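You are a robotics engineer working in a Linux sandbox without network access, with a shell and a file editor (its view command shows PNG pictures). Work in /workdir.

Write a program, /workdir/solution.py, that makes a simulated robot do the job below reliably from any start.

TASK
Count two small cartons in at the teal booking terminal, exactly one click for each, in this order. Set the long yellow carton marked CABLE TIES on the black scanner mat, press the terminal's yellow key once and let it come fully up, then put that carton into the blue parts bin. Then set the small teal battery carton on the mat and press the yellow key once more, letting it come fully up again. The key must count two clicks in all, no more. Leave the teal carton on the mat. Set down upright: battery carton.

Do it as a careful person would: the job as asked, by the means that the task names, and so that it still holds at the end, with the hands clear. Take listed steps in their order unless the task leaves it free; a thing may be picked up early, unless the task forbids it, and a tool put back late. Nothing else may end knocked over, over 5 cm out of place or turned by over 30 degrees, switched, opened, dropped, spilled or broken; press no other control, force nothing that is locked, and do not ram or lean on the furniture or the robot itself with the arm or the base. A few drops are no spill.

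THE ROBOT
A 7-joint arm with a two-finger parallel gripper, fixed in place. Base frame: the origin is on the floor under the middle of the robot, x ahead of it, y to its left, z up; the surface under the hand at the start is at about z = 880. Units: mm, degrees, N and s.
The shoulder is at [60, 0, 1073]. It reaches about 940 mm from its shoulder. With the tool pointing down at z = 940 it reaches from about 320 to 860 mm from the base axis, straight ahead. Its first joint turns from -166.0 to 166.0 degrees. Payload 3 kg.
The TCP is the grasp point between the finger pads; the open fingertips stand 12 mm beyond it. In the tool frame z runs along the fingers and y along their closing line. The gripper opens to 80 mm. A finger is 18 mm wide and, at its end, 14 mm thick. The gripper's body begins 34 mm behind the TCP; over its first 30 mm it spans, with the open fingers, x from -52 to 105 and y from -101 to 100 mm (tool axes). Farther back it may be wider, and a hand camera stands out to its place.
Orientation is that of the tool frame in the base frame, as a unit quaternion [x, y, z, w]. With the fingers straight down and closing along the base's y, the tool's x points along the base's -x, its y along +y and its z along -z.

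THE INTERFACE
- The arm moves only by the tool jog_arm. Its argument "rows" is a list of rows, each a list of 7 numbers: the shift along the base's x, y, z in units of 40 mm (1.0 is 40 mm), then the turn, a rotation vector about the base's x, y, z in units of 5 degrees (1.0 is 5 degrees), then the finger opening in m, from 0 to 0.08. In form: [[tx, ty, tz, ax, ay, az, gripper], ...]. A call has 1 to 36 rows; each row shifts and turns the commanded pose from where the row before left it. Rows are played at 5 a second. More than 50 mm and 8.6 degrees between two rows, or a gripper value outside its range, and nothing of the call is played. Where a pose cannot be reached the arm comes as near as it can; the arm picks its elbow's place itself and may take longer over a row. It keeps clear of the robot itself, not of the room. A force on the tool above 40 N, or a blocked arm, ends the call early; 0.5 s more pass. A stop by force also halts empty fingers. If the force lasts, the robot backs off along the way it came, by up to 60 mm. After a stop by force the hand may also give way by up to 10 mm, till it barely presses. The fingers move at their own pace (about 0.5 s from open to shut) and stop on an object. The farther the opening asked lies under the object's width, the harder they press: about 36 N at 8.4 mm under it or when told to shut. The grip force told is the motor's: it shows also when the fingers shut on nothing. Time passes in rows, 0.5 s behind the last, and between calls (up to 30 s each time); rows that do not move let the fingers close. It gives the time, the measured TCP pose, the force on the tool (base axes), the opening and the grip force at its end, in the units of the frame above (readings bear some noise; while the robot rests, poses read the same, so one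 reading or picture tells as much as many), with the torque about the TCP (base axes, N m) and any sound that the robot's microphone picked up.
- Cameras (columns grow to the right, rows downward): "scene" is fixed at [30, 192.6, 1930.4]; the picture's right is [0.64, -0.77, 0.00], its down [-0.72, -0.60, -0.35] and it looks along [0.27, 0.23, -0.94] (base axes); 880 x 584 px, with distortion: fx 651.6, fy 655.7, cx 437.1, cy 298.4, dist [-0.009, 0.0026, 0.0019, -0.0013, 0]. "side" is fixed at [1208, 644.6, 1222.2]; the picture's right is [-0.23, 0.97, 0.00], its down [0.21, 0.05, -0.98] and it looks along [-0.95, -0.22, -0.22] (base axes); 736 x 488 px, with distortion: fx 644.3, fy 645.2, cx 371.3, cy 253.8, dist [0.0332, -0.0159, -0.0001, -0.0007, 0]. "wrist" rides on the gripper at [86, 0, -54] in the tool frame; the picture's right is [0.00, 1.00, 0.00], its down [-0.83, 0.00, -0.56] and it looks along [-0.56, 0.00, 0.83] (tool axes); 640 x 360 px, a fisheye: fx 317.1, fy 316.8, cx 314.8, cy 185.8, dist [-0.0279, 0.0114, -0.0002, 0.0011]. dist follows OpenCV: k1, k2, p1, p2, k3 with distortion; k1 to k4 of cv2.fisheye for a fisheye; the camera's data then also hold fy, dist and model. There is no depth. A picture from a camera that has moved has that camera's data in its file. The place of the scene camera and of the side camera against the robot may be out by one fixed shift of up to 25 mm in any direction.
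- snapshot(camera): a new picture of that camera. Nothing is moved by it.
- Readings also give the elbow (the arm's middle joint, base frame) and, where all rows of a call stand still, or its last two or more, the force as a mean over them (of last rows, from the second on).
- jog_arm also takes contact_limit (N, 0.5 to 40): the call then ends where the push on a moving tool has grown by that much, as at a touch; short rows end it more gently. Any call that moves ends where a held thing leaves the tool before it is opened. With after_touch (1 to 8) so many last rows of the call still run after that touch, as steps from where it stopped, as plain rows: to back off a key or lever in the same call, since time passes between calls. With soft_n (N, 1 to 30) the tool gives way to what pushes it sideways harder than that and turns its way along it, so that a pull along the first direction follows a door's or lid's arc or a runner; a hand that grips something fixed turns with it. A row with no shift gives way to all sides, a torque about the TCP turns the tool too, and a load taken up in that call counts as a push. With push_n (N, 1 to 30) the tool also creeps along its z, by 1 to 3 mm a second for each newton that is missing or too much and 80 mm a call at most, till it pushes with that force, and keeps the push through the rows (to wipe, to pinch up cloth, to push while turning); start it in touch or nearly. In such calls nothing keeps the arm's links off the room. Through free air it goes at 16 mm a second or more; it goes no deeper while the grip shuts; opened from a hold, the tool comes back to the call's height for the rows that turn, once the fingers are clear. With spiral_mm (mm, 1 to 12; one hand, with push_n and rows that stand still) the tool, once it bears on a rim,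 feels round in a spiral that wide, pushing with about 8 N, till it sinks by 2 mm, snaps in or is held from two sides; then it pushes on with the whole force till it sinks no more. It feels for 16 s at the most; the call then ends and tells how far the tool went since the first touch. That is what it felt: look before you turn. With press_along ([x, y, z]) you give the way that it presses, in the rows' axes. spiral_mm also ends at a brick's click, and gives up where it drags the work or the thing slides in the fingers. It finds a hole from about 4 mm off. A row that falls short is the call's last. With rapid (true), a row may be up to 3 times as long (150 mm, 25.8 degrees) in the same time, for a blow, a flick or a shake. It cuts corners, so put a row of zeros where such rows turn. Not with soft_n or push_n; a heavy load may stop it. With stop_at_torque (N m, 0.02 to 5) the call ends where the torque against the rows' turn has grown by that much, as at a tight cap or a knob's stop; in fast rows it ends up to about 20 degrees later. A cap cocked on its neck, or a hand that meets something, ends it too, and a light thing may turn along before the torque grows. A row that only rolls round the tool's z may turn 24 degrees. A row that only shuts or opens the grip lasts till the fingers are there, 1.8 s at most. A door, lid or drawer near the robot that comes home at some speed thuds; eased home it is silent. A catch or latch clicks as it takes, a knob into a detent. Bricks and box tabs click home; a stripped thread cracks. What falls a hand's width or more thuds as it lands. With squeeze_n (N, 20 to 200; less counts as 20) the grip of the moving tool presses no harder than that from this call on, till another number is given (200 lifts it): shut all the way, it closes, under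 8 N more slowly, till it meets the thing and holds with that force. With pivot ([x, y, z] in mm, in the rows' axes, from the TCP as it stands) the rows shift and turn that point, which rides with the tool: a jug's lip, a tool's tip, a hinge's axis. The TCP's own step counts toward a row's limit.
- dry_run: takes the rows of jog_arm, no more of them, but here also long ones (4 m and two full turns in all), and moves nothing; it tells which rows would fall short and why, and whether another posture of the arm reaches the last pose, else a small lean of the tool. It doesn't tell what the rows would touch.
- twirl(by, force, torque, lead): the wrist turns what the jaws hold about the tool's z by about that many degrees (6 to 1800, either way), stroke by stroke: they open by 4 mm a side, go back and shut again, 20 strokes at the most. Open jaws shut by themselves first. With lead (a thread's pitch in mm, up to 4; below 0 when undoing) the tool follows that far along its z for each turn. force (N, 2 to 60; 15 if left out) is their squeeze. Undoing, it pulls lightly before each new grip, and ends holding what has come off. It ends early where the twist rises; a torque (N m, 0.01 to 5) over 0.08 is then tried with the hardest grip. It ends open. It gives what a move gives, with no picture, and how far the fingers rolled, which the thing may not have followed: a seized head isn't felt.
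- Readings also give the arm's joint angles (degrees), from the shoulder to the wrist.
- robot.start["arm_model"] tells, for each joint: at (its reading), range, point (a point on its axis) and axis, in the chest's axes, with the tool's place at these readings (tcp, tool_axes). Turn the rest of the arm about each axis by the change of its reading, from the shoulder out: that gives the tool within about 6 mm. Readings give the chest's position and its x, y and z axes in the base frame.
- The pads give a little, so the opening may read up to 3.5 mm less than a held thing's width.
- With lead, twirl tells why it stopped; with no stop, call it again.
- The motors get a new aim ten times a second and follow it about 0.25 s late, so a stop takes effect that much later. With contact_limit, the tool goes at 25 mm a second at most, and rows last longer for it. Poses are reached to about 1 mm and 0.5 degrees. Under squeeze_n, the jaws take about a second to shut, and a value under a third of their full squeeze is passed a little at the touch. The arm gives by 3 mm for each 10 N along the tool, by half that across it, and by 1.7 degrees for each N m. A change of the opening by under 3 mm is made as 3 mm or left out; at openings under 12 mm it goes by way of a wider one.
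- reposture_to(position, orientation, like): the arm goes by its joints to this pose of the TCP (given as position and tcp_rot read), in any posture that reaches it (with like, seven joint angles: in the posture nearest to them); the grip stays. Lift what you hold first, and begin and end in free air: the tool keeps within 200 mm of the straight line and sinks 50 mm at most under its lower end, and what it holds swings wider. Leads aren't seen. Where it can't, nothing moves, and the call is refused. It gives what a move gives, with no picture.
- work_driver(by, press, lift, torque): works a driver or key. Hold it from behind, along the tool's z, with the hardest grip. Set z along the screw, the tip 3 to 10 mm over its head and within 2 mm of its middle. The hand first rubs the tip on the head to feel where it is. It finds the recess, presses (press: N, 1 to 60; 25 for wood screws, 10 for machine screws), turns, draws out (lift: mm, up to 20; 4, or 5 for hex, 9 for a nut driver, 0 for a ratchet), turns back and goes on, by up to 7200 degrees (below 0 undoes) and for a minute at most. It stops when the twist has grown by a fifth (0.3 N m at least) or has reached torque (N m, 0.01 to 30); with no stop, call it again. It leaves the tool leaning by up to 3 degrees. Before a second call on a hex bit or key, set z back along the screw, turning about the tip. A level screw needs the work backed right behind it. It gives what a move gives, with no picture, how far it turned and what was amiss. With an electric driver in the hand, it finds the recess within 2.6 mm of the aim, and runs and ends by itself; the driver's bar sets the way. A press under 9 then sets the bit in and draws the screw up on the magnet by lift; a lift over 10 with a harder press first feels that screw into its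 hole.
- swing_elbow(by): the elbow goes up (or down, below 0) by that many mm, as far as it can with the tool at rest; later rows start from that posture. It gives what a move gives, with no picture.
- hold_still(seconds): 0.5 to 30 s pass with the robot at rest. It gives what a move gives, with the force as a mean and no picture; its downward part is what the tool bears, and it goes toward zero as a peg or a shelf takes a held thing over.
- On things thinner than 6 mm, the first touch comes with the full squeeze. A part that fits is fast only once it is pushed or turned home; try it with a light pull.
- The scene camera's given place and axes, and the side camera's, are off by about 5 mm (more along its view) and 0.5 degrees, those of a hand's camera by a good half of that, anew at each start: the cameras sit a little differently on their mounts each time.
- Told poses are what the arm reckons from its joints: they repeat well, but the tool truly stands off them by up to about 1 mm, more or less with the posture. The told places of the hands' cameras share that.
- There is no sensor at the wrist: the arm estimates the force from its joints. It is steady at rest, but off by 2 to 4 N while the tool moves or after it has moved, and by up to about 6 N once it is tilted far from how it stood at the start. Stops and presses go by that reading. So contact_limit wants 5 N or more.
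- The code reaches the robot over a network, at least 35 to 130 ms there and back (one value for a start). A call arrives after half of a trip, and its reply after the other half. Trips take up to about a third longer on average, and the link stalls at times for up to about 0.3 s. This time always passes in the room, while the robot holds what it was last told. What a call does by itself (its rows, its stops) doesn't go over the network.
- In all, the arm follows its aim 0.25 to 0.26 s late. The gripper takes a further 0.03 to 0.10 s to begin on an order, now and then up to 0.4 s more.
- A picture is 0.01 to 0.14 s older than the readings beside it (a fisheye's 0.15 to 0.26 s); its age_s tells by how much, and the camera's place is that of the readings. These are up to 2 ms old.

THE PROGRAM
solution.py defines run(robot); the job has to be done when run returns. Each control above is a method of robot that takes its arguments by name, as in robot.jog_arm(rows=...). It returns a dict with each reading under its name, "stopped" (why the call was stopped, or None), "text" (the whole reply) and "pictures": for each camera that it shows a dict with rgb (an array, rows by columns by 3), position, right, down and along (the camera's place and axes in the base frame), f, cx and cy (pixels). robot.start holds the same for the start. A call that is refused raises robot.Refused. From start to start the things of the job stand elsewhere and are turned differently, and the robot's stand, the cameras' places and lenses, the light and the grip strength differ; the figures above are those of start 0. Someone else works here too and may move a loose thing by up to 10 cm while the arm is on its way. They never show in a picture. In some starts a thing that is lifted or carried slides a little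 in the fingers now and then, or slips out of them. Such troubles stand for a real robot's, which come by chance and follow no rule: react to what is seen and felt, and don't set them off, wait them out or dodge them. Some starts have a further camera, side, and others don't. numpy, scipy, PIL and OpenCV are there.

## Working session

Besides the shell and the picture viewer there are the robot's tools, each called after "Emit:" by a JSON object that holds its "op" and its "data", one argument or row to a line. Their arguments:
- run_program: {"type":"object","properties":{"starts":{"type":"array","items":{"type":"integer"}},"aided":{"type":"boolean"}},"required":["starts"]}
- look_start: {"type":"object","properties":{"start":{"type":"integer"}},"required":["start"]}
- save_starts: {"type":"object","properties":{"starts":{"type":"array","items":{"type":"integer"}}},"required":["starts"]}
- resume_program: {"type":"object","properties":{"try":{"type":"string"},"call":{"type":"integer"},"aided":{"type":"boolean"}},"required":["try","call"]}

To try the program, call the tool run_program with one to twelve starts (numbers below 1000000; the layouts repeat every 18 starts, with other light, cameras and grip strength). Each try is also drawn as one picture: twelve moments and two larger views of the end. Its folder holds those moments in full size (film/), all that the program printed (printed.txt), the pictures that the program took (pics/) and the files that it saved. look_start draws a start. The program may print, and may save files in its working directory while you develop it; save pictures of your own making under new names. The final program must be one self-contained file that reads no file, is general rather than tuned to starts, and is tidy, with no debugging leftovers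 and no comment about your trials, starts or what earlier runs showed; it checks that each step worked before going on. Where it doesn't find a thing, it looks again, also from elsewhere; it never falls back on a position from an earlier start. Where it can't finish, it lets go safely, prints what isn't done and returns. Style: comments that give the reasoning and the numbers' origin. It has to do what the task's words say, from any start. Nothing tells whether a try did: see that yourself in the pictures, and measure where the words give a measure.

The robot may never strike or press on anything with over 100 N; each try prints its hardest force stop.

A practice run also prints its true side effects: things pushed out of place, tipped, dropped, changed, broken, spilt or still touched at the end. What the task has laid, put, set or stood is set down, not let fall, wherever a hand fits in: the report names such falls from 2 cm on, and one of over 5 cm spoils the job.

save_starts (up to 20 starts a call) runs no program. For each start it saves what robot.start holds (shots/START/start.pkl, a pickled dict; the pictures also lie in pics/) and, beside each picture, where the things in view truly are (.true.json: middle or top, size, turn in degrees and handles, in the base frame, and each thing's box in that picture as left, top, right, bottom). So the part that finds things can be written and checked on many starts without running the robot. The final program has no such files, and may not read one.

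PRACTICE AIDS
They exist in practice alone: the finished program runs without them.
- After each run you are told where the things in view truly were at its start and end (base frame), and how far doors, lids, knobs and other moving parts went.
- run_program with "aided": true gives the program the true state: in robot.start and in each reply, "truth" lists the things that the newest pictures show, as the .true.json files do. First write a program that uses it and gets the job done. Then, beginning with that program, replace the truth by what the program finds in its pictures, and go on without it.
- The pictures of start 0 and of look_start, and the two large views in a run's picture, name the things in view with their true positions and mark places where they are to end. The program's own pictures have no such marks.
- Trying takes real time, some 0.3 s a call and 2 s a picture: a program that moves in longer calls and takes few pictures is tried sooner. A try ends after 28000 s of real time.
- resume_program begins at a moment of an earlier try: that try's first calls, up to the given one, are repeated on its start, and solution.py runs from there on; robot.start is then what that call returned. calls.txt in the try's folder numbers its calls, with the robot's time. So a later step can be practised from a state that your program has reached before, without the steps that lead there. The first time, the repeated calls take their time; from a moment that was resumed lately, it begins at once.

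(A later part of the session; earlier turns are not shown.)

```bash
cd /workdir; cat src/c_move.py
```

```text
# ---------------------------------------------------------------------------------------------
# The arm's body, its reach, and the room it moves in
# ---------------------------------------------------------------------------------------------

# From the robot's description and its arm model.  The last two axes cross 207 behind the TCP,
# and the wrist's middle lies 88 beside that point.
SHOULDER = np.array([60.0, 0.0, 1073.0])
UPPER_ARM, FOREARM, HAND, WRIST_OFFSET = 326.6, 392.8, 207.0, 88.0
# From shoulder to wrist: the elbow 4 degrees from its stop, and 15 short of the arm being straight.
SHORTEST_SPAN, LONGEST_SPAN = 238.0, UPPER_ARM + FOREARM - 6
EYE, GAZE = np.array([86.0, 0.0, -54.0]), np.array([-0.56, 0.0, 0.83])  # hand camera, tool frame
WIDEST, FINGERTIP = 80.0, 12.0
CLUTTER = 20.0  # pens and paper may lie anywhere on the bench, and are no higher than this

# In the tool frame: the gripper's body, the box on its back, and the camera with its stalk.
HAND_BODY = np.vstack(
    [block((-18, 18), (-102, 102), (-105, -34)).wire, block((-52, -18), (-16, 16), (-84, -44)).wire,
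     Frame(R=turn("z", -90))(Prism((-13, 13), [(98, -49), (74, -66), (30, -93), (87, -84), (111, -68)]).wire)])


@functools.lru_cache(maxsize=None)
def fingers(opening):
    """Both fingers as solids: a pad 15 thick, and a shank that widens to 27 toward the hand."""
    gap = opening / 2
    pad = block((-9, 9), (gap, gap + 15), (-6, FINGERTIP))
    shank = Prism((-9, 9), [(gap, -34), (gap + 27, -34), (gap + 27, -22), (gap + 15, -6), (gap, -6)])
    return [(Frame(R=turn("z", side)), solid) for side in (0, 180) for solid in (pad, shank)]


def hand_pose(place, heading, lean=0.0, roll=0.0):
    """The fingers down and the camera toward `heading`; `lean` points them away from the camera."""
    axes = Rotation.from_euler("ZYX", (heading, lean, roll), degrees=True).as_matrix()
    return Frame(place, axes @ DOWNWARD)


def inward(place):
    """The heading from a place to the robot.  A camera on that side looks out over the bench."""
    return bearing(place - SHOULDER) + 180


def hand_angles(pose):
    """Heading, lean and roll.  The heading is counted round the way that the last joint can turn:
    its range (-209 to 119) has its middle 45 degrees from the camera facing inward."""
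    heading, lean, roll = Rotation.from_matrix(pose.R @ DOWNWARD).as_euler("ZYX", degrees=True)
    middle = inward(pose.p) + 45
    return np.array([middle + (heading - middle + 180) % 360 - 180, lean, roll])


def twist(pose):
    """About what the last joint reads in this pose."""
    return inward(pose.p) - hand_angles(pose)[0]


def wrist_middle(pose):
    along = pose.R[:, 2]
    back = SHOULDER - pose.p
    return pose.p - HAND * along + WRIST_OFFSET * unit(back - (back @ along) * along)


def overreach(pose):
    """By how much the pose is out of the arm's span, or nearer than 25 degrees to a stop of the
    last joint; 0 if it is in reach."""
    span, last_joint = length(wrist_middle(pose) - SHOULDER), twist(pose)
    return max(0, span - LONGEST_SPAN, SHORTEST_SPAN - span, last_joint - 94, -184 - last_joint)


def arm_spheres(pose):
    """Middles and radii of balls that cover wrist and forearm, the elbow being up."""
    wrist = wrist_middle(pose)
    span, way = length(wrist - SHOULDER), unit(wrist - SHOULDER)
    along = min((span ** 2 + UPPER_ARM ** 2 - FOREARM ** 2) / (2 * span), UPPER_ARM)
    elbow = SHOULDER + along * way + np.sqrt(UPPER_ARM ** 2 - along ** 2) * unit(UP - way[2] * way)
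    last_links = pose([(0, 0, -130), (0, 0, -180), (0, 0, -232), (0, 72, -135), (0, -72, -135)])
    return (np.vstack([last_links, np.linspace(wrist, elbow, 7)]),
            np.array([52, 55, 62, 32, 32] + [90] * 7))


def viewpoint(target, heading, lean, distance):
    """The hand pose from which the camera looks straight at the target from that far."""
    pose = hand_pose(target, heading, lean)
    return pose.moved(-pose.R @ (EYE + distance * GAZE))


def sweep(waypoints, stride=25.0, degrees=7.0):
    """The poses, one a row, along straight lines through the waypoints, without the first."""
    poses = []
    for start, end in zip(waypoints, waypoints[1:]):
        first, last = hand_angles(start), hand_angles(end)
        count = int(np.ceil(max(length(end.p - start.p) / stride, length(last - first) / degrees) - 1e-3))
        poses += [hand_pose(start.p + share * (end.p - start.p), *(first + share * (last - first)))
                  for share in np.linspace(0, 1, count + 1)[1:]]
    return poses


def detours(start, goal):
    """Ways from start to goal as (length, waypoints): straight, raised, drawn in to the robot."""
    low = min(start.p[2], goal.p[2])
    heights = [low + rise for rise in (0, 15, 30, 50, 80, 130)] + [max(start.p[2], goal.p[2])]
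    for height, first_pull, last_pull in itertools.product(heights, (0, 100, 220), (0, 100, 220)):
        corners = [pose.moved(max(height - pose.p[2], 0) * UP + pull * turn("z", inward(pose.p))[:, 0])
                   for pose, pull in ((start, first_pull), (goal, last_pull))]
        waypoints = [start] + corners + [goal]
        yield sum(length(b.p - a.p) for a, b in zip(waypoints, waypoints[1:])), waypoints


def ranked(options, judge):
    """The (cost, option) pairs, cheapest first.  `judge` is slow, so it is asked only as an
    option comes up; it adds to the cost, or rules the option out with infinity."""
    heap = [(cost, number, False, option) for number, (cost, option) in enumerate(options)]
    heapq.heapify(heap)
    while heap:
        cost, number, judged, option = heapq.heappop(heap)
        if judged:
            yield cost, option
        elif (extra := judge(option)) < np.inf:
            heapq.heappush(heap, (cost + extra, number, True, option))


def cheapest(options, judge):
    return next(ranked(options, judge), (np.inf, None))


def tightness(gap, least, ample):
    """The cost of a clearance: none if it is ample, 20 at the least allowed, infinite below."""
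    return np.inf if gap < least else 20 * max(ample - gap, 0) / (ample - least)


class Room:
    """The things as last seen, by name."""

    def __init__(self):
        self.things = {}

    def solids(self):
        for thing in self.things.values():
            for solid in thing.model.solids:
                yield thing.frame, solid

    def clearance(self, poses, opening, load=None, touching_down=False):
        """The least gap, up to 40, between the room and the hand, arm and load in these poses.

        `load` is the held carton in the tool frame.  Only in touching down, slowly and under a
        contact limit, may anything come lower than the clutter on the bench.
        """
        tips = np.vstack([frame(solid.wire) for frame, solid in fingers(round(opening))])
        carried = load.frame(load.model.shape.wire) if load else np.empty((0, 3))
        body, tips, carried = (np.vstack([pose(part) for pose in poses])
                               for part in (HAND_BODY, tips, carried))
        middles, radii = (np.concatenate(part) for part in zip(*map(arm_spheres, poses)))
        points = np.vstack([body, tips, carried])
        if touching_down:
            gap = min(40, tips[:, 2].min() - BENCH, body[:, 2].min() - BENCH - MAT_THICKNESS)
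        else:
            gap = min(40, points[:, 2].min() - BENCH - CLUTTER)
        low, high = points.min(axis=0), points.max(axis=0)
        for frame, solid in self.solids():
            corners, local = frame(solid.corners), frame.inverse()
            gap = min(gap, (solid.distance(local(middles)) - radii).min())
            if max((corners.min(axis=0) - high).max(), (low - corners.max(axis=0)).max()) < gap:
                gap = min(gap, solid.distance(local(points)).min())
        return gap


# ---------------------------------------------------------------------------------------------
# Driving the arm
# ---------------------------------------------------------------------------------------------

MOST_ROWS = 36
SQUEEZE = 20  # N, the gentlest grip there is: these are light cartons
TOUCH = 7  # N, just over the 2 to 4 N by which the force reading wanders in a move


class Arm:
    """The robot's calls in terms of poses and millimetres."""

    def __init__(self, robot):
        self.robot = robot
        self.opening = WIDEST  # as asked; `width` is as measured
        self.load = None  # the carton in the fingers, as a Thing in the tool frame
        self.read(robot.start)

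    def read(self, reply):
        self.pose = Frame(reply["position"], Rotation.from_quat(reply["tcp_rot"]).as_matrix())
        self.width = reply["opening"]

    def picture(self, camera):
        return self.robot.snapshot(camera=camera)["pictures"][camera]

    def rows(self, poses):
        return [[*((b.p - a.p) / 40).tolist(), *(a.turn_to(b) / 5).tolist(), self.opening / 1000]
                for a, b in zip([self.pose] + poses, poses)]

    def can_follow(self, waypoints):
        """Ask the robot itself, which knows its joints and its own body, in few and long rows."""
        poses = sweep([self.pose] + waypoints, stride=120, degrees=40)
        try:
            return not poses or "would fall short" not in self.robot.dry_run(rows=self.rows(poses))["text"]
        except self.robot.Refused:
            return False

    def jog(self, poses, **limits):
        reply = self.robot.jog_arm(rows=self.rows(poses), **limits)
        self.read(reply)
        # Fingers that are 6 mm closer than the carton is wide hold nothing; the pads give by 3.5.
        if self.load and ("left the tool" in reply["text"] or self.width < self.load.model.size[1] - 6):
            self.load = None
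            raise Slipped("the carton left the fingers")
        return reply

    def go(self, *waypoints):
        """Move through free air, at 125 mm/s at most.  A last row at rest lets the arm settle, for
        a picture may be a quarter of a second old."""
        poses = sweep([self.pose, *waypoints]) + [waypoints[-1]]
        for first in range(0, len(poses), MOST_ROWS):
            reply = self.jog(poses[first:first + MOST_ROWS])
            if reply["stopped"]:
                raise Hindered(reply["stopped"])
        if self.pose.gap_to(waypoints[-1]) > 6:
            raise Hindered("the arm fell short of its aim")

    def feel(self, goal, gently=0.0):
        """Move straight to the goal unless something is touched first; tell whether it was.

        A stop takes a quarter of a second, in which the push grows by 3.3 N a millimetre.  So the
        last `gently` mm, where a touch is meant to come, go in rows of 1.25 mm (6 mm/s).
        """
        way = goal.p - self.pose.p
        near = goal.moved(-unit(way) * min(gently, length(way)))
        poses = sweep([self.pose, near], stride=15) + sweep([near, goal], stride=1.25) or [goal]
        return any(self.jog(poses[first:first + MOST_ROWS], contact_limit=TOUCH)["stopped"]
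                   for first in range(0, len(poses), MOST_ROWS))

    def set_fingers(self, opening):
        self.load = None
        if opening != self.opening:
            self.opening = opening
            self.jog([self.pose], squeeze_n=SQUEEZE)
```

```bash
cd /workdir; head -c 29000 src/d_job.py
```

```text
# ---------------------------------------------------------------------------------------------
# Where a carton can be gripped and put
# ---------------------------------------------------------------------------------------------

# A straight approach from `hover` to `pose`, and poses that have to be in reach after it.
Approach = collections.namedtuple("Approach", "hover pose opening onward", defaults=[()])


def grips(model, leans, shifts, depths):
    """(cost, the tool's pose in the carton's frame).  Best is upright, over the middle and deep.
    A shift of 1 is a grip 25 from the end on the camera's side."""
    for lean, shift, depth in itertools.product(leans, np.array(shifts) * (model.size[0] / 2 - 25), depths):
        yield 0.5 * abs(lean) + 0.5 * abs(shift) + 100 / depth, hand_pose((shift, 0, -depth), 0, lean)


def grip_approaches(carton, choices):
    """(cost, approach) for each (cost, grip, onward poses), from either end of the carton.  The
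    fingers open 15 a side for the cameras' errors; in a tight place 9 will do."""
    for (cost, grip, onward), end, play in itertools.product(choices, (0, 180), (15, 9)):
        pose = carton.frame @ Frame(R=turn("z", end)) @ grip
        hover = pose.moved((carton.frame.p[2] + FINGERTIP + 22 - pose.p[2]) * UP)
        yield (cost + 2 * (15 - play) + 0.1 * abs(twist(pose)),
               Approach(hover, pose, min(carton.model.size[1] + 2 * play, WIDEST), [hover, *onward]))


def mat_spots(mat, load):
    """(cost, approach) for putting the load on the mat.  The front half keeps the wrist from
    under the scanner's head, and a camera facing the robot suits the next grip."""
    for x, y, yaw in itertools.product((0, -30, 30, -60, 60), (-50, -65, 0), range(0, 360, 15)):
        pose = mat.frame @ Frame((x, y, load.model.height), turn("z", yaw)) @ load.frame.inverse()
        yield (0.2 * abs(x) + 0.3 * abs(y + 50) + 0.15 * abs(twist(pose)),
               Approach(pose.moved(32 * UP), pose, min(load.model.size[1] + 20, WIDEST)))


def bin_spots(bin_, load):
    """(cost, approach) for putting the load in the bin, lengthwise: only so do the fingers fit
    beside it, and they open by just 3 a side.  Far from the robot it helps to turn it a little
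    and to keep to the near end; if the hand still does not fit, it stops up to 12 short."""
    to_robot = bin_.frame.inverse()(SHOULDER)
    near_end, near_side = np.sign(to_robot[1]), np.sign(to_robot[0])
    facing = np.sign(load.frame.R[0, 0])  # which end of the carton is on the camera's side
    for askew, shift, across, short in itertools.product(
            (0, 7, 14), (0, 10, 20, 30, 40), (0, 2.5), (0, 4, 8, 12)):
        yaw = 90 * near_end * facing - askew * near_end * near_side
        top = BIN_CONTENTS + short + load.model.height
        pose = Frame((0, 0, top), bin_.frame.R @ turn("z", yaw)) @ load.frame.inverse()
        pose.p[:2] = bin_.frame((-across * near_side, shift * near_end, 0))[:2]
        # Hovering, the carton's foot is 10 over the rim.
        hover = pose.moved((bin_.frame.p[2] + 10 + load.model.height - top) * UP)
        yield (0.6 * askew + 0.15 * shift + across + 3 * short,
               Approach(hover, pose, load.model.size[1] + 6))


def lies_within(carton, frame, half_x, half_y):
    return (np.abs(frame.inverse()(carton.corners())[:, :2]) < (half_x, half_y)).all()


# ---------------------------------------------------------------------------------------------
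# The job
# ---------------------------------------------------------------------------------------------

IN_GRIP = (0, 2, 4)  # how a carton can move between the pads: along them, and swinging
SEEN = 0.52  # a score from which a fit is believed: a thing wholly out of view gets 0.4
TRIES = 8
LABELS = {"ties": "the CABLE TIES carton", "cells": "the battery carton", "mat": "the scanner mat",
          "terminal": "the booking terminal", "bin": "the parts bin"}


class Job:
    def __init__(self, robot):
        self.arm, self.room = Arm(robot), Room()
        self.things = self.room.things
        self.scene_error = np.zeros(3)  # of the scene camera's told place, in the base frame
        self.eye_error = np.zeros(3)  # of the hand camera's, in the tool frame
        self.held = None  # the name of the carton that was last gripped
        self.station = 0.0  # the bearing of the work from the robot

    # -- Moving ---------------------------------------------------------------------------------

    def hand_opening(self):
        return self.arm.width if self.arm.load else max(self.arm.width, self.arm.opening)

    def route(self, goal, then=()):
        """The shortest clear way to the goal from which the arm also reaches `then`, or None."""
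        start, opening, load = self.arm.pose, self.hand_opening(), self.arm.load
        at_ends = self.room.clearance([start, goal], opening, load)

        def judge(waypoints):
            poses = sweep(waypoints, stride=12) or [goal]
            if max(map(overreach, poses)) > overreach(start) + 1:
                return np.inf
            # No way can be asked to be clearer than its own ends.
            gap = self.room.clearance(poses, opening, load)
            return 5 * tightness(gap, min(8, at_ends - 1.5), min(22, at_ends))

        for _, waypoints in itertools.islice(ranked(detours(start, goal), judge), 3):
            if self.arm.can_follow(waypoints[1:] + list(then)):
                return waypoints[1:]
        return None

    def choose(self, options, judge, purpose):
        """The best approach that the arm can get to, and the way to its hover pose."""
        for _, approach in itertools.islice(ranked(options, judge), 15):
            way = self.route(approach.hover, [approach.pose, *approach.onward])
            if way:
                return approach, way
        raise Hindered(f"no clear way {purpose}")

    def judge_approach(self, approach, load=None, least=4, ample=11):
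        if overreach(approach.hover) or overreach(approach.pose):
            return np.inf
        gap = self.room.clearance([approach.pose], approach.opening, load, touching_down=True)
        if gap >= least:
            poses = sweep([approach.pose, approach.hover], stride=15) or [approach.pose]
            gap = min(gap, self.room.clearance(poses, approach.opening, load, touching_down=True))
        return tightness(gap, least, ample)

    def turning_cost(self, pose):
        return 0.1 * abs(hand_angles(pose)[0] - hand_angles(self.arm.pose)[0])

    def stand_back(self, swing=0.0):
        """Go where the camera overlooks the bench: 380 from the shoulder, which is well short of
        the scanner, and 320 over the bench."""
        place = SHOULDER + turn("z", self.station + swing) @ (380, 0, BENCH + 320 - SHOULDER[2])
        goal = hand_pose(place, inward(place), 5)
        if "mat" in self.things:
            way = self.route(goal)
        else:  # with the scanner's place unknown, the hand first draws straight in
            here = self.arm.pose
            pull = max(length((here.p - SHOULDER)[:2]) - 380, 0)
            way = [here.moved(pull * turn("z", inward(here.p))[:, 0]), goal]
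        if not way:
            raise Hindered("no clear way back from the bench")
        self.arm.go(*way)

    # -- Looking --------------------------------------------------------------------------------

    def scene_view(self):
        return View(self.arm.picture("scene"), self.scene_error)

    def hand_view(self, at_carton=False):
        """The fingers may hide a part of anything, except of a carton that is between them."""
        pose = self.arm.pose
        view = View(self.arm.picture("wrist"), pose.R @ self.eye_error)
        return view if at_carton else self.past_hand(view)

    def past_hand(self, view):
        pose, load = self.arm.pose, self.arm.load
        view = view.without([(pose @ frame, solid) for frame, solid in fingers(round(self.arm.width))])
        return view.without([(pose @ load.frame, load.model.shape)], border=8) if load else view

    def surface(self, place):
        """The height of what a carton would stand on there, the bin aside."""
        mat = self.things.get("mat")
        on_mat = mat and (np.abs(mat.frame.inverse()(place)[:2]) < MAT_HALF).all()
        return BENCH + (MAT_THICKNESS if on_mat else 0)

    def find(self, view, name, around=SHOULDER, radius=1100):
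        """The thing as the view shows it within the radius, or None."""
        lookalike = self.things.get(LOOKALIKE.get(name))
        if lookalike:
            view = view.without([(lookalike.frame, lookalike.model.shape)])
        floor = self.surface(around) if name in LOOKALIKE else BENCH
        fits = [search(view, model, floor, around, radius) for model in MODELS[name]]
        # A carton is taken to have fallen over only if that fits clearly better.
        best = max(filter(None, fits), default=None,
                   key=lambda fit: fit.score + 0.08 * (fit.model is MODELS[name][0]))
        if best and name in LOOKALIKE and (rise := self.surface(best.middle()) - floor):
            best = refine(view, Thing(best.model, best.frame.moved(rise * UP)))
        return best if best and best.score > SEEN else None

    def survey(self):
        """Find everything: roughly in the scene picture, then with the hand camera."""
        scene = View(self.arm.robot.start["pictures"]["scene"])
        rough = {name: self.find(scene, name) for name in ("mat", "terminal", "bin")}
        places = [thing.middle() for thing in rough.values() if thing] or [self.arm.pose.p]
        self.station = bearing(np.mean(places, axis=0) - SHOULDER)
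        found = {}
        for swing in (0, 30, -30, 60, -60):
            self.stand_back(swing)
            view = self.hand_view()
            for name in ("mat", "terminal", "bin"):
                found[name] = found.get(name) or self.find(view, name)
            if all(found.values()):
                break
        else:
            raise GiveUp("not found: " + ", ".join(LABELS[name] for name in found if not found[name]))
        self.things.update(found)
        # The mat is square; the scanner's post stands on the side to which the panel rises.
        mat, terminal = found["mat"], found["terminal"]
        quarters = round((bearing(terminal.frame.R[:, 0]) - bearing(mat.frame.R[:, 0])) / 90)
        mat.frame = mat.frame @ Frame(R=turn("z", 90 * quarters))
        # The scene camera may be out by 25 and 5 more; a greater difference is a false fit.
        errors = [found[name].frame.p - rough[name].frame.p for name in ("mat", "terminal") if rough[name]]
        errors = [error for error in errors if length(error) < 50]
        self.scene_error = np.mean(errors, axis=0) if errors else np.zeros(3)
        scene = View(scene.camera, self.scene_error)
        for name in ("ties", "cells", "device"):
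            fits = [fit for fit in (self.find(view, name), self.find(scene, name)) if fit]
            if fits:
                self.things[name] = max(fits, key=lambda fit: fit.score)

    def glance(self, *names):
        """See in the scene picture whether loose things have been moved.  The arm may hide one,
        so only a full sight of it elsewhere counts, and by more than that camera can be out."""
        view = self.scene_view()
        for name in filter(self.things.get, names):
            known = self.things[name]
            fit = self.find(view, name, known.middle(), 130)
            if fit and fit.model is known.model and fit.score > 0.75 and length(fit.middle() - known.middle()) > 18:
                self.things[name] = fit

    def go_to_look(self, target, heading, distance):
        """Point the hand camera at the target, from about that heading and that far."""
        options = []
        for swing, lean, farther in itertools.product((0, 25, -25, 60, -60), (0, 12, 24, 36), (0, 35, 70, 120)):
            pose = viewpoint(target, heading + swing, lean, distance + farther)
            options.append((0.3 * abs(swing) + 0.5 * lean + 0.2 * farther, Approach(pose, pose, 0)))

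        def judge(look):
            if overreach(look.pose):
                return np.inf
            return tightness(self.room.clearance([look.pose], self.hand_opening(), self.arm.load), 12, 25)

        self.arm.go(*self.choose(options, judge, "to look from")[1])

    def look_around(self, name):
        """Seek a thing that is not where it was: from here, then from further places."""
        last = self.things.get(name)
        for swing in (None, 0, 30, -30, 60, -60):
            if swing is not None:
                self.stand_back(swing)
            for view in (self.hand_view(), self.scene_view()):
                fit = last and self.find(view, name, last.middle(), 160) or self.find(view, name)
                if fit:
                    self.things[name] = fit
                    return
        raise GiveUp(f"{LABELS[name]} is not to be found")

    def inspect(self, name, heading=None, distance=180):
        """Measure a thing from close by.  From 180 a whole carton fills a third of the picture."""
        for _ in range(4):
            if name in self.things:
                target = self.things[name].frame.p
                self.go_to_look(target, inward(target) if heading is None else heading, distance)
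                fit = self.find(self.hand_view(), name, target, 130)
                if fit:
                    self.things[name] = fit
                    if length(fit.frame.p - target) < 35:  # else it was seen askance or in part
                        return fit
                    continue
            self.look_around(name)
        raise Hindered(f"{LABELS[name]} cannot be made out")

    def confirm(self, name, view):
        """Check that a thing still stands where it was measured; give its place in this view."""
        known = self.things[name]
        fit = refine(view, known)
        if fit.score < 0.45 or fit.frame.gap_to(known.frame) > 12:
            self.things[name] = self.find(view, name, known.middle(), 130) or known
            raise Hindered(f"{LABELS[name]} is not where it was")
        return fit

    def check_load(self, view):
        """See whether the carton has slid or swung in the fingers, by more than the fit's noise."""
        load, pose = self.arm.load, self.arm.pose
        fit = refine(view, Thing(load.model, pose @ load.frame), IN_GRIP, slack=12)
        seen = pose.inverse() @ fit.frame
        slid = fit.score > SEEN and seen.gap_to(load.frame) > 3
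        if slid:
            load.frame = seen
        return slid

    # -- Picking and putting --------------------------------------------------------------------

    def best_bin_spot(self, load):
        return cheapest(bin_spots(self.things["bin"], load), lambda spot: self.judge_bin_spot(spot, load))

    def judge_bin_spot(self, spot, load):
        return self.judge_approach(spot, load, least=1, ample=5)

    def bin_grips(self, model):
        """The best few (cost, grip, onward poses) with which the carton can go into the bin.  Only
        the fingers' thin ends fit in there, so they are shallow; a far bin also calls for a lean."""
        best_spot = functools.lru_cache(None)(lambda grip: self.best_bin_spot(Thing(model, grip.inverse())))
        options = grips(model, range(0, 41, 5), (0, 0.5, 1), (5, 3))
        best = list(itertools.islice(ranked(options, lambda grip: best_spot(grip)[0]), 4))
        return [(cost - best[0][0], grip, best_spot(grip)[1][:2]) for cost, grip in best]

    def plan_grip(self, name, for_bin):
        """The best grip on the carton as it stands.  If none of those for the bin can be had, a
        plain one serves to set the carton on the mat more handily.  At 16 deep the pads lie
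        wholly on the card."""
        carton = self.things[name]
        plain = grips(carton.model, range(-30, 31, 10), (0, 0.5, -0.5, 1, -1), (16, 10, 5))
        choices = [(200 + cost, grip, ()) for cost, grip in plain]
        if for_bin:
            choices += self.bin_grips(carton.model)
        options = [(cost + self.turning_cost(approach.pose), approach)
                   for cost, approach in grip_approaches(carton, choices)]
        return self.choose(options, self.judge_approach, f"to grip {LABELS[name]}")

    def pick(self, name, for_bin):
        arm = self.arm
        arm.set_fingers(WIDEST)
        if name not in self.things:
            self.look_around(name)
        lengthwise = [self.things[name].frame @ hand_pose((0, 0, 0), end) for end in (0, 180)]
        handier = min(lengthwise, key=lambda pose: abs(twist(pose) + 15))
        self.inspect(name, hand_angles(handier)[0])
        approach, way = self.plan_grip(name, for_bin)
        arm.opening = approach.opening
        arm.go(*way)
        carton = self.confirm(name, self.hand_view())
        # From this near the place is better known; the correction is within the fingers' play.
        correction = carton.frame @ self.things[name].frame.inverse()
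        approach = approach._replace(hover=correction @ approach.hover, pose=correction @ approach.pose)
        self.things[name] = carton
        try:
            if arm.feel(approach.pose):
                raise Hindered(f"the fingers touched something beside {LABELS[name]}")
            self.confirm(name, self.hand_view(at_carton=True))
            arm.set_fingers(0)
            if abs(arm.width - carton.model.size[1]) > 5:
                raise Hindered(f"the fingers closed to {arm.width:.0f} mm on {LABELS[name]}")
        except Hindered:
            arm.set_fingers(approach.opening)
            arm.go(approach.hover)
            raise
        self.take_over(name)
        arm.go(arm.pose.moved(32 * UP))

    def take_over(self, name):
        """Note how the gripped carton sits in the hand.  The fingers have squared and centred it
        and it still stands, so what the picture shows of an offset to the side or in height is
        the camera's own."""
        carton, pose = self.things.pop(name), self.arm.pose
        seen = pose.inverse() @ carton.frame
        across = np.array([0, np.sign(seen.R[1, 1]), 0])
        up = unit(seen.R[:, 2] * (1, 0, 1))
        grip = Frame(seen.p * (1, 0, 1), np.column_stack([np.cross(across, up), across, up]))
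        fit = refine(self.hand_view(at_carton=True), Thing(carton.model, pose @ grip), (0, 1, 2), slack=12)
        offset = (pose @ grip).inverse()(fit.frame.p)
        if fit.score > SEEN and length(offset[1:]) < 8:
            self.eye_error -= grip.R @ (offset * (0, 1, 1))
            grip = grip.moved(grip.R[:, 0] * offset[0])
        self.held, self.arm.load = name, Thing(carton.model, grip)

    def plan_put(self, in_bin):
        load = self.arm.load
        if in_bin:
            return self.choose(bin_spots(self.things["bin"], load),
                               lambda spot: self.judge_bin_spot(spot, load), "into the bin")
        next_grips = self.bin_grips(load.model) if self.held == "ties" else None

        def judge(spot):
            """There has to be room to rise after letting go, and for the carton's next grip."""
            cost = self.judge_approach(spot._replace(hover=spot.pose.moved(50 * UP)), load, 8, 22)
            if next_grips and cost < np.inf:
                carton = Thing(load.model, spot.pose @ load.frame)
                cost += min(cheapest(grip_approaches(carton, next_grips), self.judge_approach)[0], 100)
            return cost

        return self.choose(mat_spots(self.things["mat"], load), judge, "onto the mat")

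    def put(self, in_bin):
        arm = self.arm
        self.glance("ties", "cells", "bin")
        spot, way = self.plan_put(in_bin)
        arm.go(*way)
        view = self.hand_view(at_carton=True)
        changed = self.check_load(view)
        if in_bin:
            self.things["bin"] = self.confirm("bin", self.past_hand(view))
        if changed or in_bin:
            spot, way = self.plan_put(in_bin)
            arm.go(*way)
        self.lower(spot.pose, past=3 if in_bin else 6)
        if arm.pose.p[2] - spot.pose.p[2] > 12:
            arm.go(spot.hover)
            self.check_load(self.hand_view(at_carton=True))
            raise Hindered("the carton met something on its way down")
        self.let_go(spot.opening, spot.hover.p[2])

    def lower(self, pose, past):
        """Lower the load till it rests, at most `past` beyond the pose.  A stop well before it
        is tried again: a wandering force reading does not stop twice in one place."""
        deepest = pose.moved(-past * UP)
        for _ in range(4):
            before = self.arm.pose.p[2]
            touched = self.arm.feel(deepest, gently=past + 8)
            height = self.arm.pose.p[2]
            if not touched or height < pose.p[2] + 2 or before - height < 2:
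                return

    def let_go(self, opening, height):
        """Open, and rise straight till the fingertips are 20 over the carton."""
        arm = self.arm
        carton = self.things[self.held] = Thing(arm.load.model, arm.pose @ arm.load.frame)
        arm.set_fingers(opening)
        height = max(height, carton.corners()[:, 2].max() + FINGERTIP + 20)
        arm.go(arm.pose.moved((height - arm.pose.p[2]) * UP))

    def after_slip(self):
        """Open and rise, clear of a carton that may stand between the fingers or under them."""
        arm = self.arm
        model = MODELS[self.held][0]
        place = np.append(arm.pose.p[:2], self.surface(arm.pose.p) + model.height)
        arm.set_fingers(model.size[1] + 6)
        rise = max(place[2] + FINGERTIP + 35 - arm.pose.p[2], 0)
        if rise:
            arm.feel(arm.pose.moved(rise * UP))
        self.things[self.held] = Thing(model, Frame(place, arm.pose.R @ DOWNWARD))

    def on_mat(self, name):
        """Whether the carton, as last seen, is wholly on the mat, and upright if it has to be."""
        carton = self.things[name]
        return (lies_within(carton, self.things["mat"].frame, MAT_HALF - 10, MAT_HALF - 10)
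                and (name == "ties" or carton.model is CELLS[0]))

    def in_bin(self):
        """Look into the bin along its length, and tell whether the long carton lies in it."""
        self.things.pop("ties", None)
        bin_ = self.things["bin"].frame
        near_end = np.sign(bin_.inverse()(SHOULDER)[1]) * bin_.R[:, 1]
        self.go_to_look(bin_.p, bearing(near_end), 240)
        view = self.hand_view()
        fits = [search(view, model, floor, bin_.p, 70) for model in TIES[:2] for floor in (BIN_CONTENTS, bin_.p[2])]
        best = max(filter(None, fits), key=lambda fit: fit.score, default=None)
        if best and best.score > 0.4:
            self.things["ties"] = best
            return best.middle()[2] < bin_.p[2] and lies_within(best, bin_, 62, 88)
        return False

    def bring(self, name, in_bin=False):
        """Set the carton down on the mat or in the bin, and see that it is there."""
        for _ in range(TRIES):
            try:
                if not self.arm.load:
                    self.pick(name, in_bin)
                if in_bin and self.best_bin_spot(self.arm.load)[1]:
                    self.put(in_bin=True)
                    if self.in_bin():
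                        return
                else:
                    self.put(in_bin=False)
                    self.inspect(name)
                    if self.on_mat(name) and not in_bin:
                        return
                print(f"{LABELS[name]} is not in its place yet")
            except Slipped as trouble:
                print(f"{trouble}; looking for it")
                self.after_slip()
            except Hindered as trouble:
                print(f"{trouble}; trying again")
        raise GiveUp(f"{LABELS[name]} could not be put in its place")

    # -- The key --------------------------------------------------------------------------------

    def plan_press(self):
        """Shut fingertips on the key's cap, along its travel; leaning outward if it is far."""
        panel = self.things["terminal"].frame @ PANEL
        outward = turn("z", inward(panel.p))[:, 1]
        options = []
        for swing, lean in itertools.product((0, 20, -20, 40, -40), (0, 6, 12, 18, 24)):
            axes = Rotation.from_rotvec(lean * outward, degrees=True).as_matrix()
            pose = Frame(panel.p, axes @ panel.R @ turn("z", swing - 90) @ DOWNWARD).backed(FINGERTIP)
            options.append((0.3 * abs(swing) + lean, Approach(pose.moved(65 * panel.R[:, 2]), pose, 0)))

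        def judge(press):
            if overreach(press.pose.moved(-10 * panel.R[:, 2])):
                return np.inf
            return self.judge_approach(press._replace(pose=press.pose.moved(14 * panel.R[:, 2])), least=3, ample=6)

        return self.choose(options, judge, "to the key")

    def measure_key(self, view):
        """Correct the terminal's place by its outline, then by the middle of the key's own cap."""
        terminal = refine(view, self.things["terminal"], slack=14)
        panel = terminal.frame @ PANEL
        grid = np.array([(x, y, 0.0) for x in range(-30, 31) for y in range(-30, 31)])
        cap = grid[sample(view.mask("key"), view.project(panel(grid))) > 0.5]
        if terminal.score < 0.45 or not 350 < len(cap) < 1000:  # the cap is 26 x 24
            raise Hindered("the yellow key cannot be made out")
        self.things["terminal"] = Thing(TERMINAL, terminal.frame.moved(panel.R @ cap.mean(axis=0)))

    def read_display(self, view):
        """The lettering of the display, 142 x 26 beside the key, free of brightness and contrast."""
        panel = self.things["terminal"].frame @ PANEL
        x, y = np.meshgrid(np.arange(-186, -55.0), np.arange(71, 92.0))
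        points = panel(np.stack([x, y, np.full(x.shape, -7.0)], axis=-1))
        letters = sample(view.rgb[..., 1], view.project(points))
        return unit(letters - letters.mean())

    def press_key(self, force):
        """One stroke down and up, all in one call; tell whether the terminal counted it."""
        arm = self.arm
        arm.set_fingers(0)
        arm.go(*self.plan_press()[1])
        view = self.hand_view()
        self.measure_key(view)
        before = self.read_display(view)
        hover, (press, _) = arm.pose, self.plan_press()
        out = self.things["terminal"].frame.R @ PANEL.R[:, 2]
        # The cap is within 6 of its place, it travels 3, and the arm gives 0.3 a newton.  The stop
        # has to come on the way down: one in the rows that back off would send the finger down
        # again.  Hence 4 more, and a rest at the bottom.
        start, deepest = press.pose.moved(10 * out), press.pose.moved(-(13 + 0.3 * force) * out)
        arm.go(start)
        stroke = sweep([arm.pose, deepest], stride=1.2) + [deepest] * 3
        stroke += [deepest.moved(back * out) for back in (12, 24)]
        reply = arm.jog(stroke, contact_limit=force, after_touch=2)
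        self.counted = "click" in str(reply.get("heard"))
        arm.go(hover)
        after = self.read_display(self.hand_view())
        print("press", force, self.counted, (before * after).sum(), reply["text"].splitlines()[13:])
        return self.counted or (before * after).sum() < 0.7

    def book(self, name):
        """Count the carton on the mat in, with one click."""
        for force in (12, 22, 32):
            self.glance(name)
            if not self.on_mat(name):
                self.bring(name)
            if self.press_key(force):
                return
        raise GiveUp("the key does not click")

    # -- All in order ---------------------------------------------------------------------------

    def finish(self):
        self.stand_back()

    def steps(self):
        return [("find the things", self.survey),
                ("set the CABLE TIES carton on the mat", lambda: self.bring("ties")),
                ("count it in", lambda: self.book("ties")),
                ("put it into the bin", lambda: self.bring("ties", in_bin=True)),
                ("set the battery carton on the mat", lambda: self.bring("cells")),
                ("count it in", lambda: self.book("cells")),
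                ("take the hand clear", self.finish)]


def run(robot):
    job = Job(robot)
    steps = job.steps()
    for number, (_, step) in enumerate(steps):
        try:
            step()
        except (GiveUp, Hindered, robot.Refused) as trouble:
            print(f"Stopped: {trouble}.  Not done: " + "; ".join(text for text, _ in steps[number:]))
            return
    print("Both cartons are counted in.")
```

```bash
cd /workdir; tail -c +29001 src/d_job.py; cat src/z_dev.py; cat dev/build.sh dev/ed.py dev/lg.py
```

```text
# ---- development tail: logging only ----
import pickle as _pk, time as _tm
_LOG=[];_T={'t':0,'truth':None}
_TN={'ties':'cable tie box','cells':'battery box','bin':'parts bin'}
def _f(fr):
    e=Rotation.from_matrix(fr.R).as_euler('ZYX',degrees=True);return f"{np.round(fr.p,1).tolist()} {np.round(e,1).tolist()}"
def _truth(name):
    for t in _T['truth'] or []:
        if t['name']==_TN.get(name): return f" TRUE {t['centre']} y{t['yaw']} t{t['tilt']}"
    return ''
def _wrap(cls,n,show):
    f=getattr(cls,n)
    def g(self,*a,**k):
        try: r=f(self,*a,**k)
        except Exception as e:
            if n=='jog': print(f"{_T['t']:6.1f} jog !! {e!r} {_T.get('last')}")
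            raise
        s=show(self,r,*a,**k)
        if s: print(f"{_T['t']:6.1f} {n} {s}")
        return r
    setattr(cls,n,g)
_rd=Arm.read
def _read(self,reply):
    _rd(self,reply);_T['t']=reply.get('t',0);_T['last']=(reply.get('stopped'),reply['opening'],reply['position'])
Arm.read=_read
def _pic(self,camera):
    o=self.robot.snapshot(camera=camera);_T['truth']=o.get('truth');p=o['pictures'][camera]
    _LOG.append(dict(t=_T['t'],cam=camera,pic=p,p=self.pose.p,R=self.pose.R,width=self.width,truth=o.get('truth'),fits=[]));return p
Arm.picture=_pic
_rf=refine
def _note(kind,name,fit):
    if fit is None: return f'{name} None'+_truth(name)
    mi=[(k,i) for k,v in MODELS.items() for i,m in enumerate(v) if m is fit.model][0]
    if _LOG:_LOG[-1]['fits'].append((kind,mi,fit.frame.p,fit.frame.R,fit.score))
    return f"#{len(_LOG)-1} {mi} s{fit.score:.2f} {_f(fit.frame)}"+_truth(mi[0])
def refine(view,thing,*a,**k):
    r=_rf(view,thing,*a,**k);import sys;c=sys._getframe(1).f_code.co_name
    if c not in('search','<genexpr>','find'): print(f"{_T['t']:6.1f}   {c}",_note(c,'',r),f'gap {r.frame.gap_to(thing.frame):.1f}')
    return r
_wrap(Job,'find',lambda s,r,v,n,*a,**k:v.camera.get('model','')[:4]+' '+_note('find',n,r))
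_wrap(Job,'in_bin',lambda s,r:str(r))
_wrap(Job,'take_over',lambda s,r,n:f'load {_f(s.arm.load.frame)} eye {s.eye_error.round(1)}')
_wrap(Job,'choose',lambda s,r,o,j,p:f'{p}: {r[0].pose.p.round().tolist()} {hand_angles(r[0].pose).round().tolist()} tw{twist(r[0].pose):.0f} sp{length(wrist_middle(r[0].pose)-SHOULDER):.0f}')
_wrap(Arm,'can_follow',lambda s,r,w:'' if r else 'NO '+str([x.p.round().tolist() for x in w]))
_wrap(Arm,'jog',lambda s,r,p,**k:f"n{len(p)} {k or ''} -> {r['position']} err{s.pose.gap_to(p[-1]):.1f} F{r['wrist_force']} w{r['opening']} g{r['finger_force']} q{np.round(r['joint angles']).astype(int).tolist()} {r.get('heard','')} {(r['stopped'] or '')[:70]}")
_run=run
def run(robot):
    try:_run(robot)
    finally:_pk.dump(_LOG,open('log.pkl','wb'))
cd /workdir; if [ "$1" = final ]; then cat src/[a-y]_*.py > solution.py; else cat src/[a-z]_*.py > solution.py; fi; python3 -m py_compile solution.py; rm -rf __pycache__
def ed(p,*pairs):
    p='/workdir/src/'+p;s=open(p).read()
    for a,b in zip(pairs[::2],pairs[1::2]):
        assert s.count(a)==1,(s.count(a),a)
        s=s.replace(a,b)
    open(p,'w').write(s)
"""lg.py RUN i j k ... | a-b : logged pictures with the fits drawn"""
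import sys,pickle,glob
from cam import np,cv2
exec(''.join(open(f'/workdir/src/{n}.py').read() for n in('a_geom','b_see','c_move','d_job')))
def log(run): return pickle.load(open(glob.glob(f'/workdir/runs/{int(run):03d}_*/log.pkl')[0],'rb'))
def pic(e,i,extra=()):
    v=View(e['pic']);im=cv2.cvtColor(np.asarray(e['pic']['rgb']),cv2.COLOR_RGB2BGR).copy()
    for f in [Thing(MODELS[mi[0]][mi[1]],Frame(p,R),s) for k,mi,p,R,s in e['fits']]+list(extra):
        px,_,w=(a[0] for a in outline(v,f.model,f.model.dense,f.frame.p[None],f.frame.R[None]))
        for q in px[w>0]: cv2.circle(im,(int(q[0]),int(q[1])),1,(0,0,255),-1)
    im=cv2.resize(im,(640,360)) if im.shape[1]!=640 else im
    cv2.putText(im,f"#{i} t{e['t']:.0f} "+' '.join(f'{f[0]}:{f[4]:.2f}' for f in e['fits']),(4,18),0,.6,(255,0,255),2);return im
def sheet(T,cols=3,out='/workdir/v/a.png'):
    while len(T)%cols:T.append(np.zeros_like(T[0]))
    im=np.vstack([np.hstack(T[i:i+cols]) for i in range(0,len(T),cols)]);k=min(1,1500/im.shape[1])
    cv2.imwrite(out,cv2.resize(im,None,fx=k,fy=k,interpolation=cv2.INTER_AREA))
if __name__=='__main__':
    L=log(sys.argv[1]);I=[]
    for a in sys.argv[2:]:
        I+=list(range(int(a.split('-')[0]),int(a.split('-')[1])+1)) if '-' in a else [int(a)]
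    sheet([pic(L[i],i) for i in I],3 if len(I)<=12 else 4)
```

```bash
cd /workdir; ls runs/010_start1 runs/010_start1/film; grep -n -i "click" -r runs/*/calls.txt runs/*/printed.txt | cut -c1-330; sed -n 30,48p runs/010_start1/calls.txt | cut -c1-300; cd dev; python3 lg.py 10 9-12 28 29
```

```text
runs/010_start1:
calls.txt
film
film.png
log.pkl
pics
printed.txt
solution.py

runs/010_start1/film:
00_0s.png
01_12s.png
02_23s.png
03_33s.png
04_45s.png
05_57s.png
06_66s.png
07_77s.png
08_91s.png
09_101s.png
10_113s.png
11_125s.png
runs/004_start0/printed.txt:12:8 -9.01 -0.0 [2.1] {'stopped': None, 't': 12.7, 'wrist_force': [2.1, 0.5, 0.2], 'opening': 0.0, 'finger_force': 17.9, 'heard': 'click'}
runs/004_start0/printed.txt:33:{'stopped': None, 't': 34.9, 'wrist_force': [3.0, 1.8, -2.4], 'opening': 0.0, 'finger_force': 18.7, 'a touch in row 20; it went on from row 26': '', 'heard': 'click'}
runs/009_start1/printed.txt:47:  48.0 jog n23 {'contact_limit': 12, 'after_touch': 2} -> [89.5, 646.6, 959.1] err6.6 F[-1.5, 1.4, -0.8] w0.0 g13.3 q[91, 17, -4, 120, 4, 22, -6] click, click 
runs/009_start1/printed.txt:49:press 12 True 0.15600869 ['chest axes: [[1.0, 0.0, 0.0], [0.0, 1.0, 0.0], [0.0, 0.0, 1.0]]', 'heard: click, click']
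runs/010_start1/printed.txt:52:  51.6 jog n27 {'contact_limit': 12, 'after_touch': 2} -> [89.9, 644.6, 971.6] err12.0 F[-0.1, 2.0, -1.0] w0.0 g13.8 q[89, 16, -2, 120, 4, 24, -6] click, click 
runs/010_start1/printed.txt:54:press 12 True 0.11403994 ['heard: click, click']
runs/010_start1/printed.txt:113: 120.1 jog n27 {'contact_limit': 12, 'after_touch': 2} -> [90.5, 643.5, 970.7] err11.4 F[-2.2, 0.6, -1.5] w0.0 g0.0 q[88, 16, -1, 121, 3, 23, -5] click 
runs/010_start1/printed.txt:115:press 12 True 0.97662914 ['heard: click']
30 37.8 s snapshot
31 42.2 s jog_arm
32 42.2 s dry_run
33 45.0 s jog_arm
34 45.0 s snapshot
35 45.1 s dry_run
36 46.5 s jog_arm
37 51.6 s jog_arm
38 52.7 s jog_arm
39 52.8 s snapshot
40 54.1 s jog_arm
41 54.2 s dry_run
42 56.7 s jog_arm
43 56.8 s snapshot
44 57.9 s dry_run
45 60.2 s jog_arm
46 60.3 s snapshot
47 62.4 s jog_arm
48 62.4 s snapshot
```

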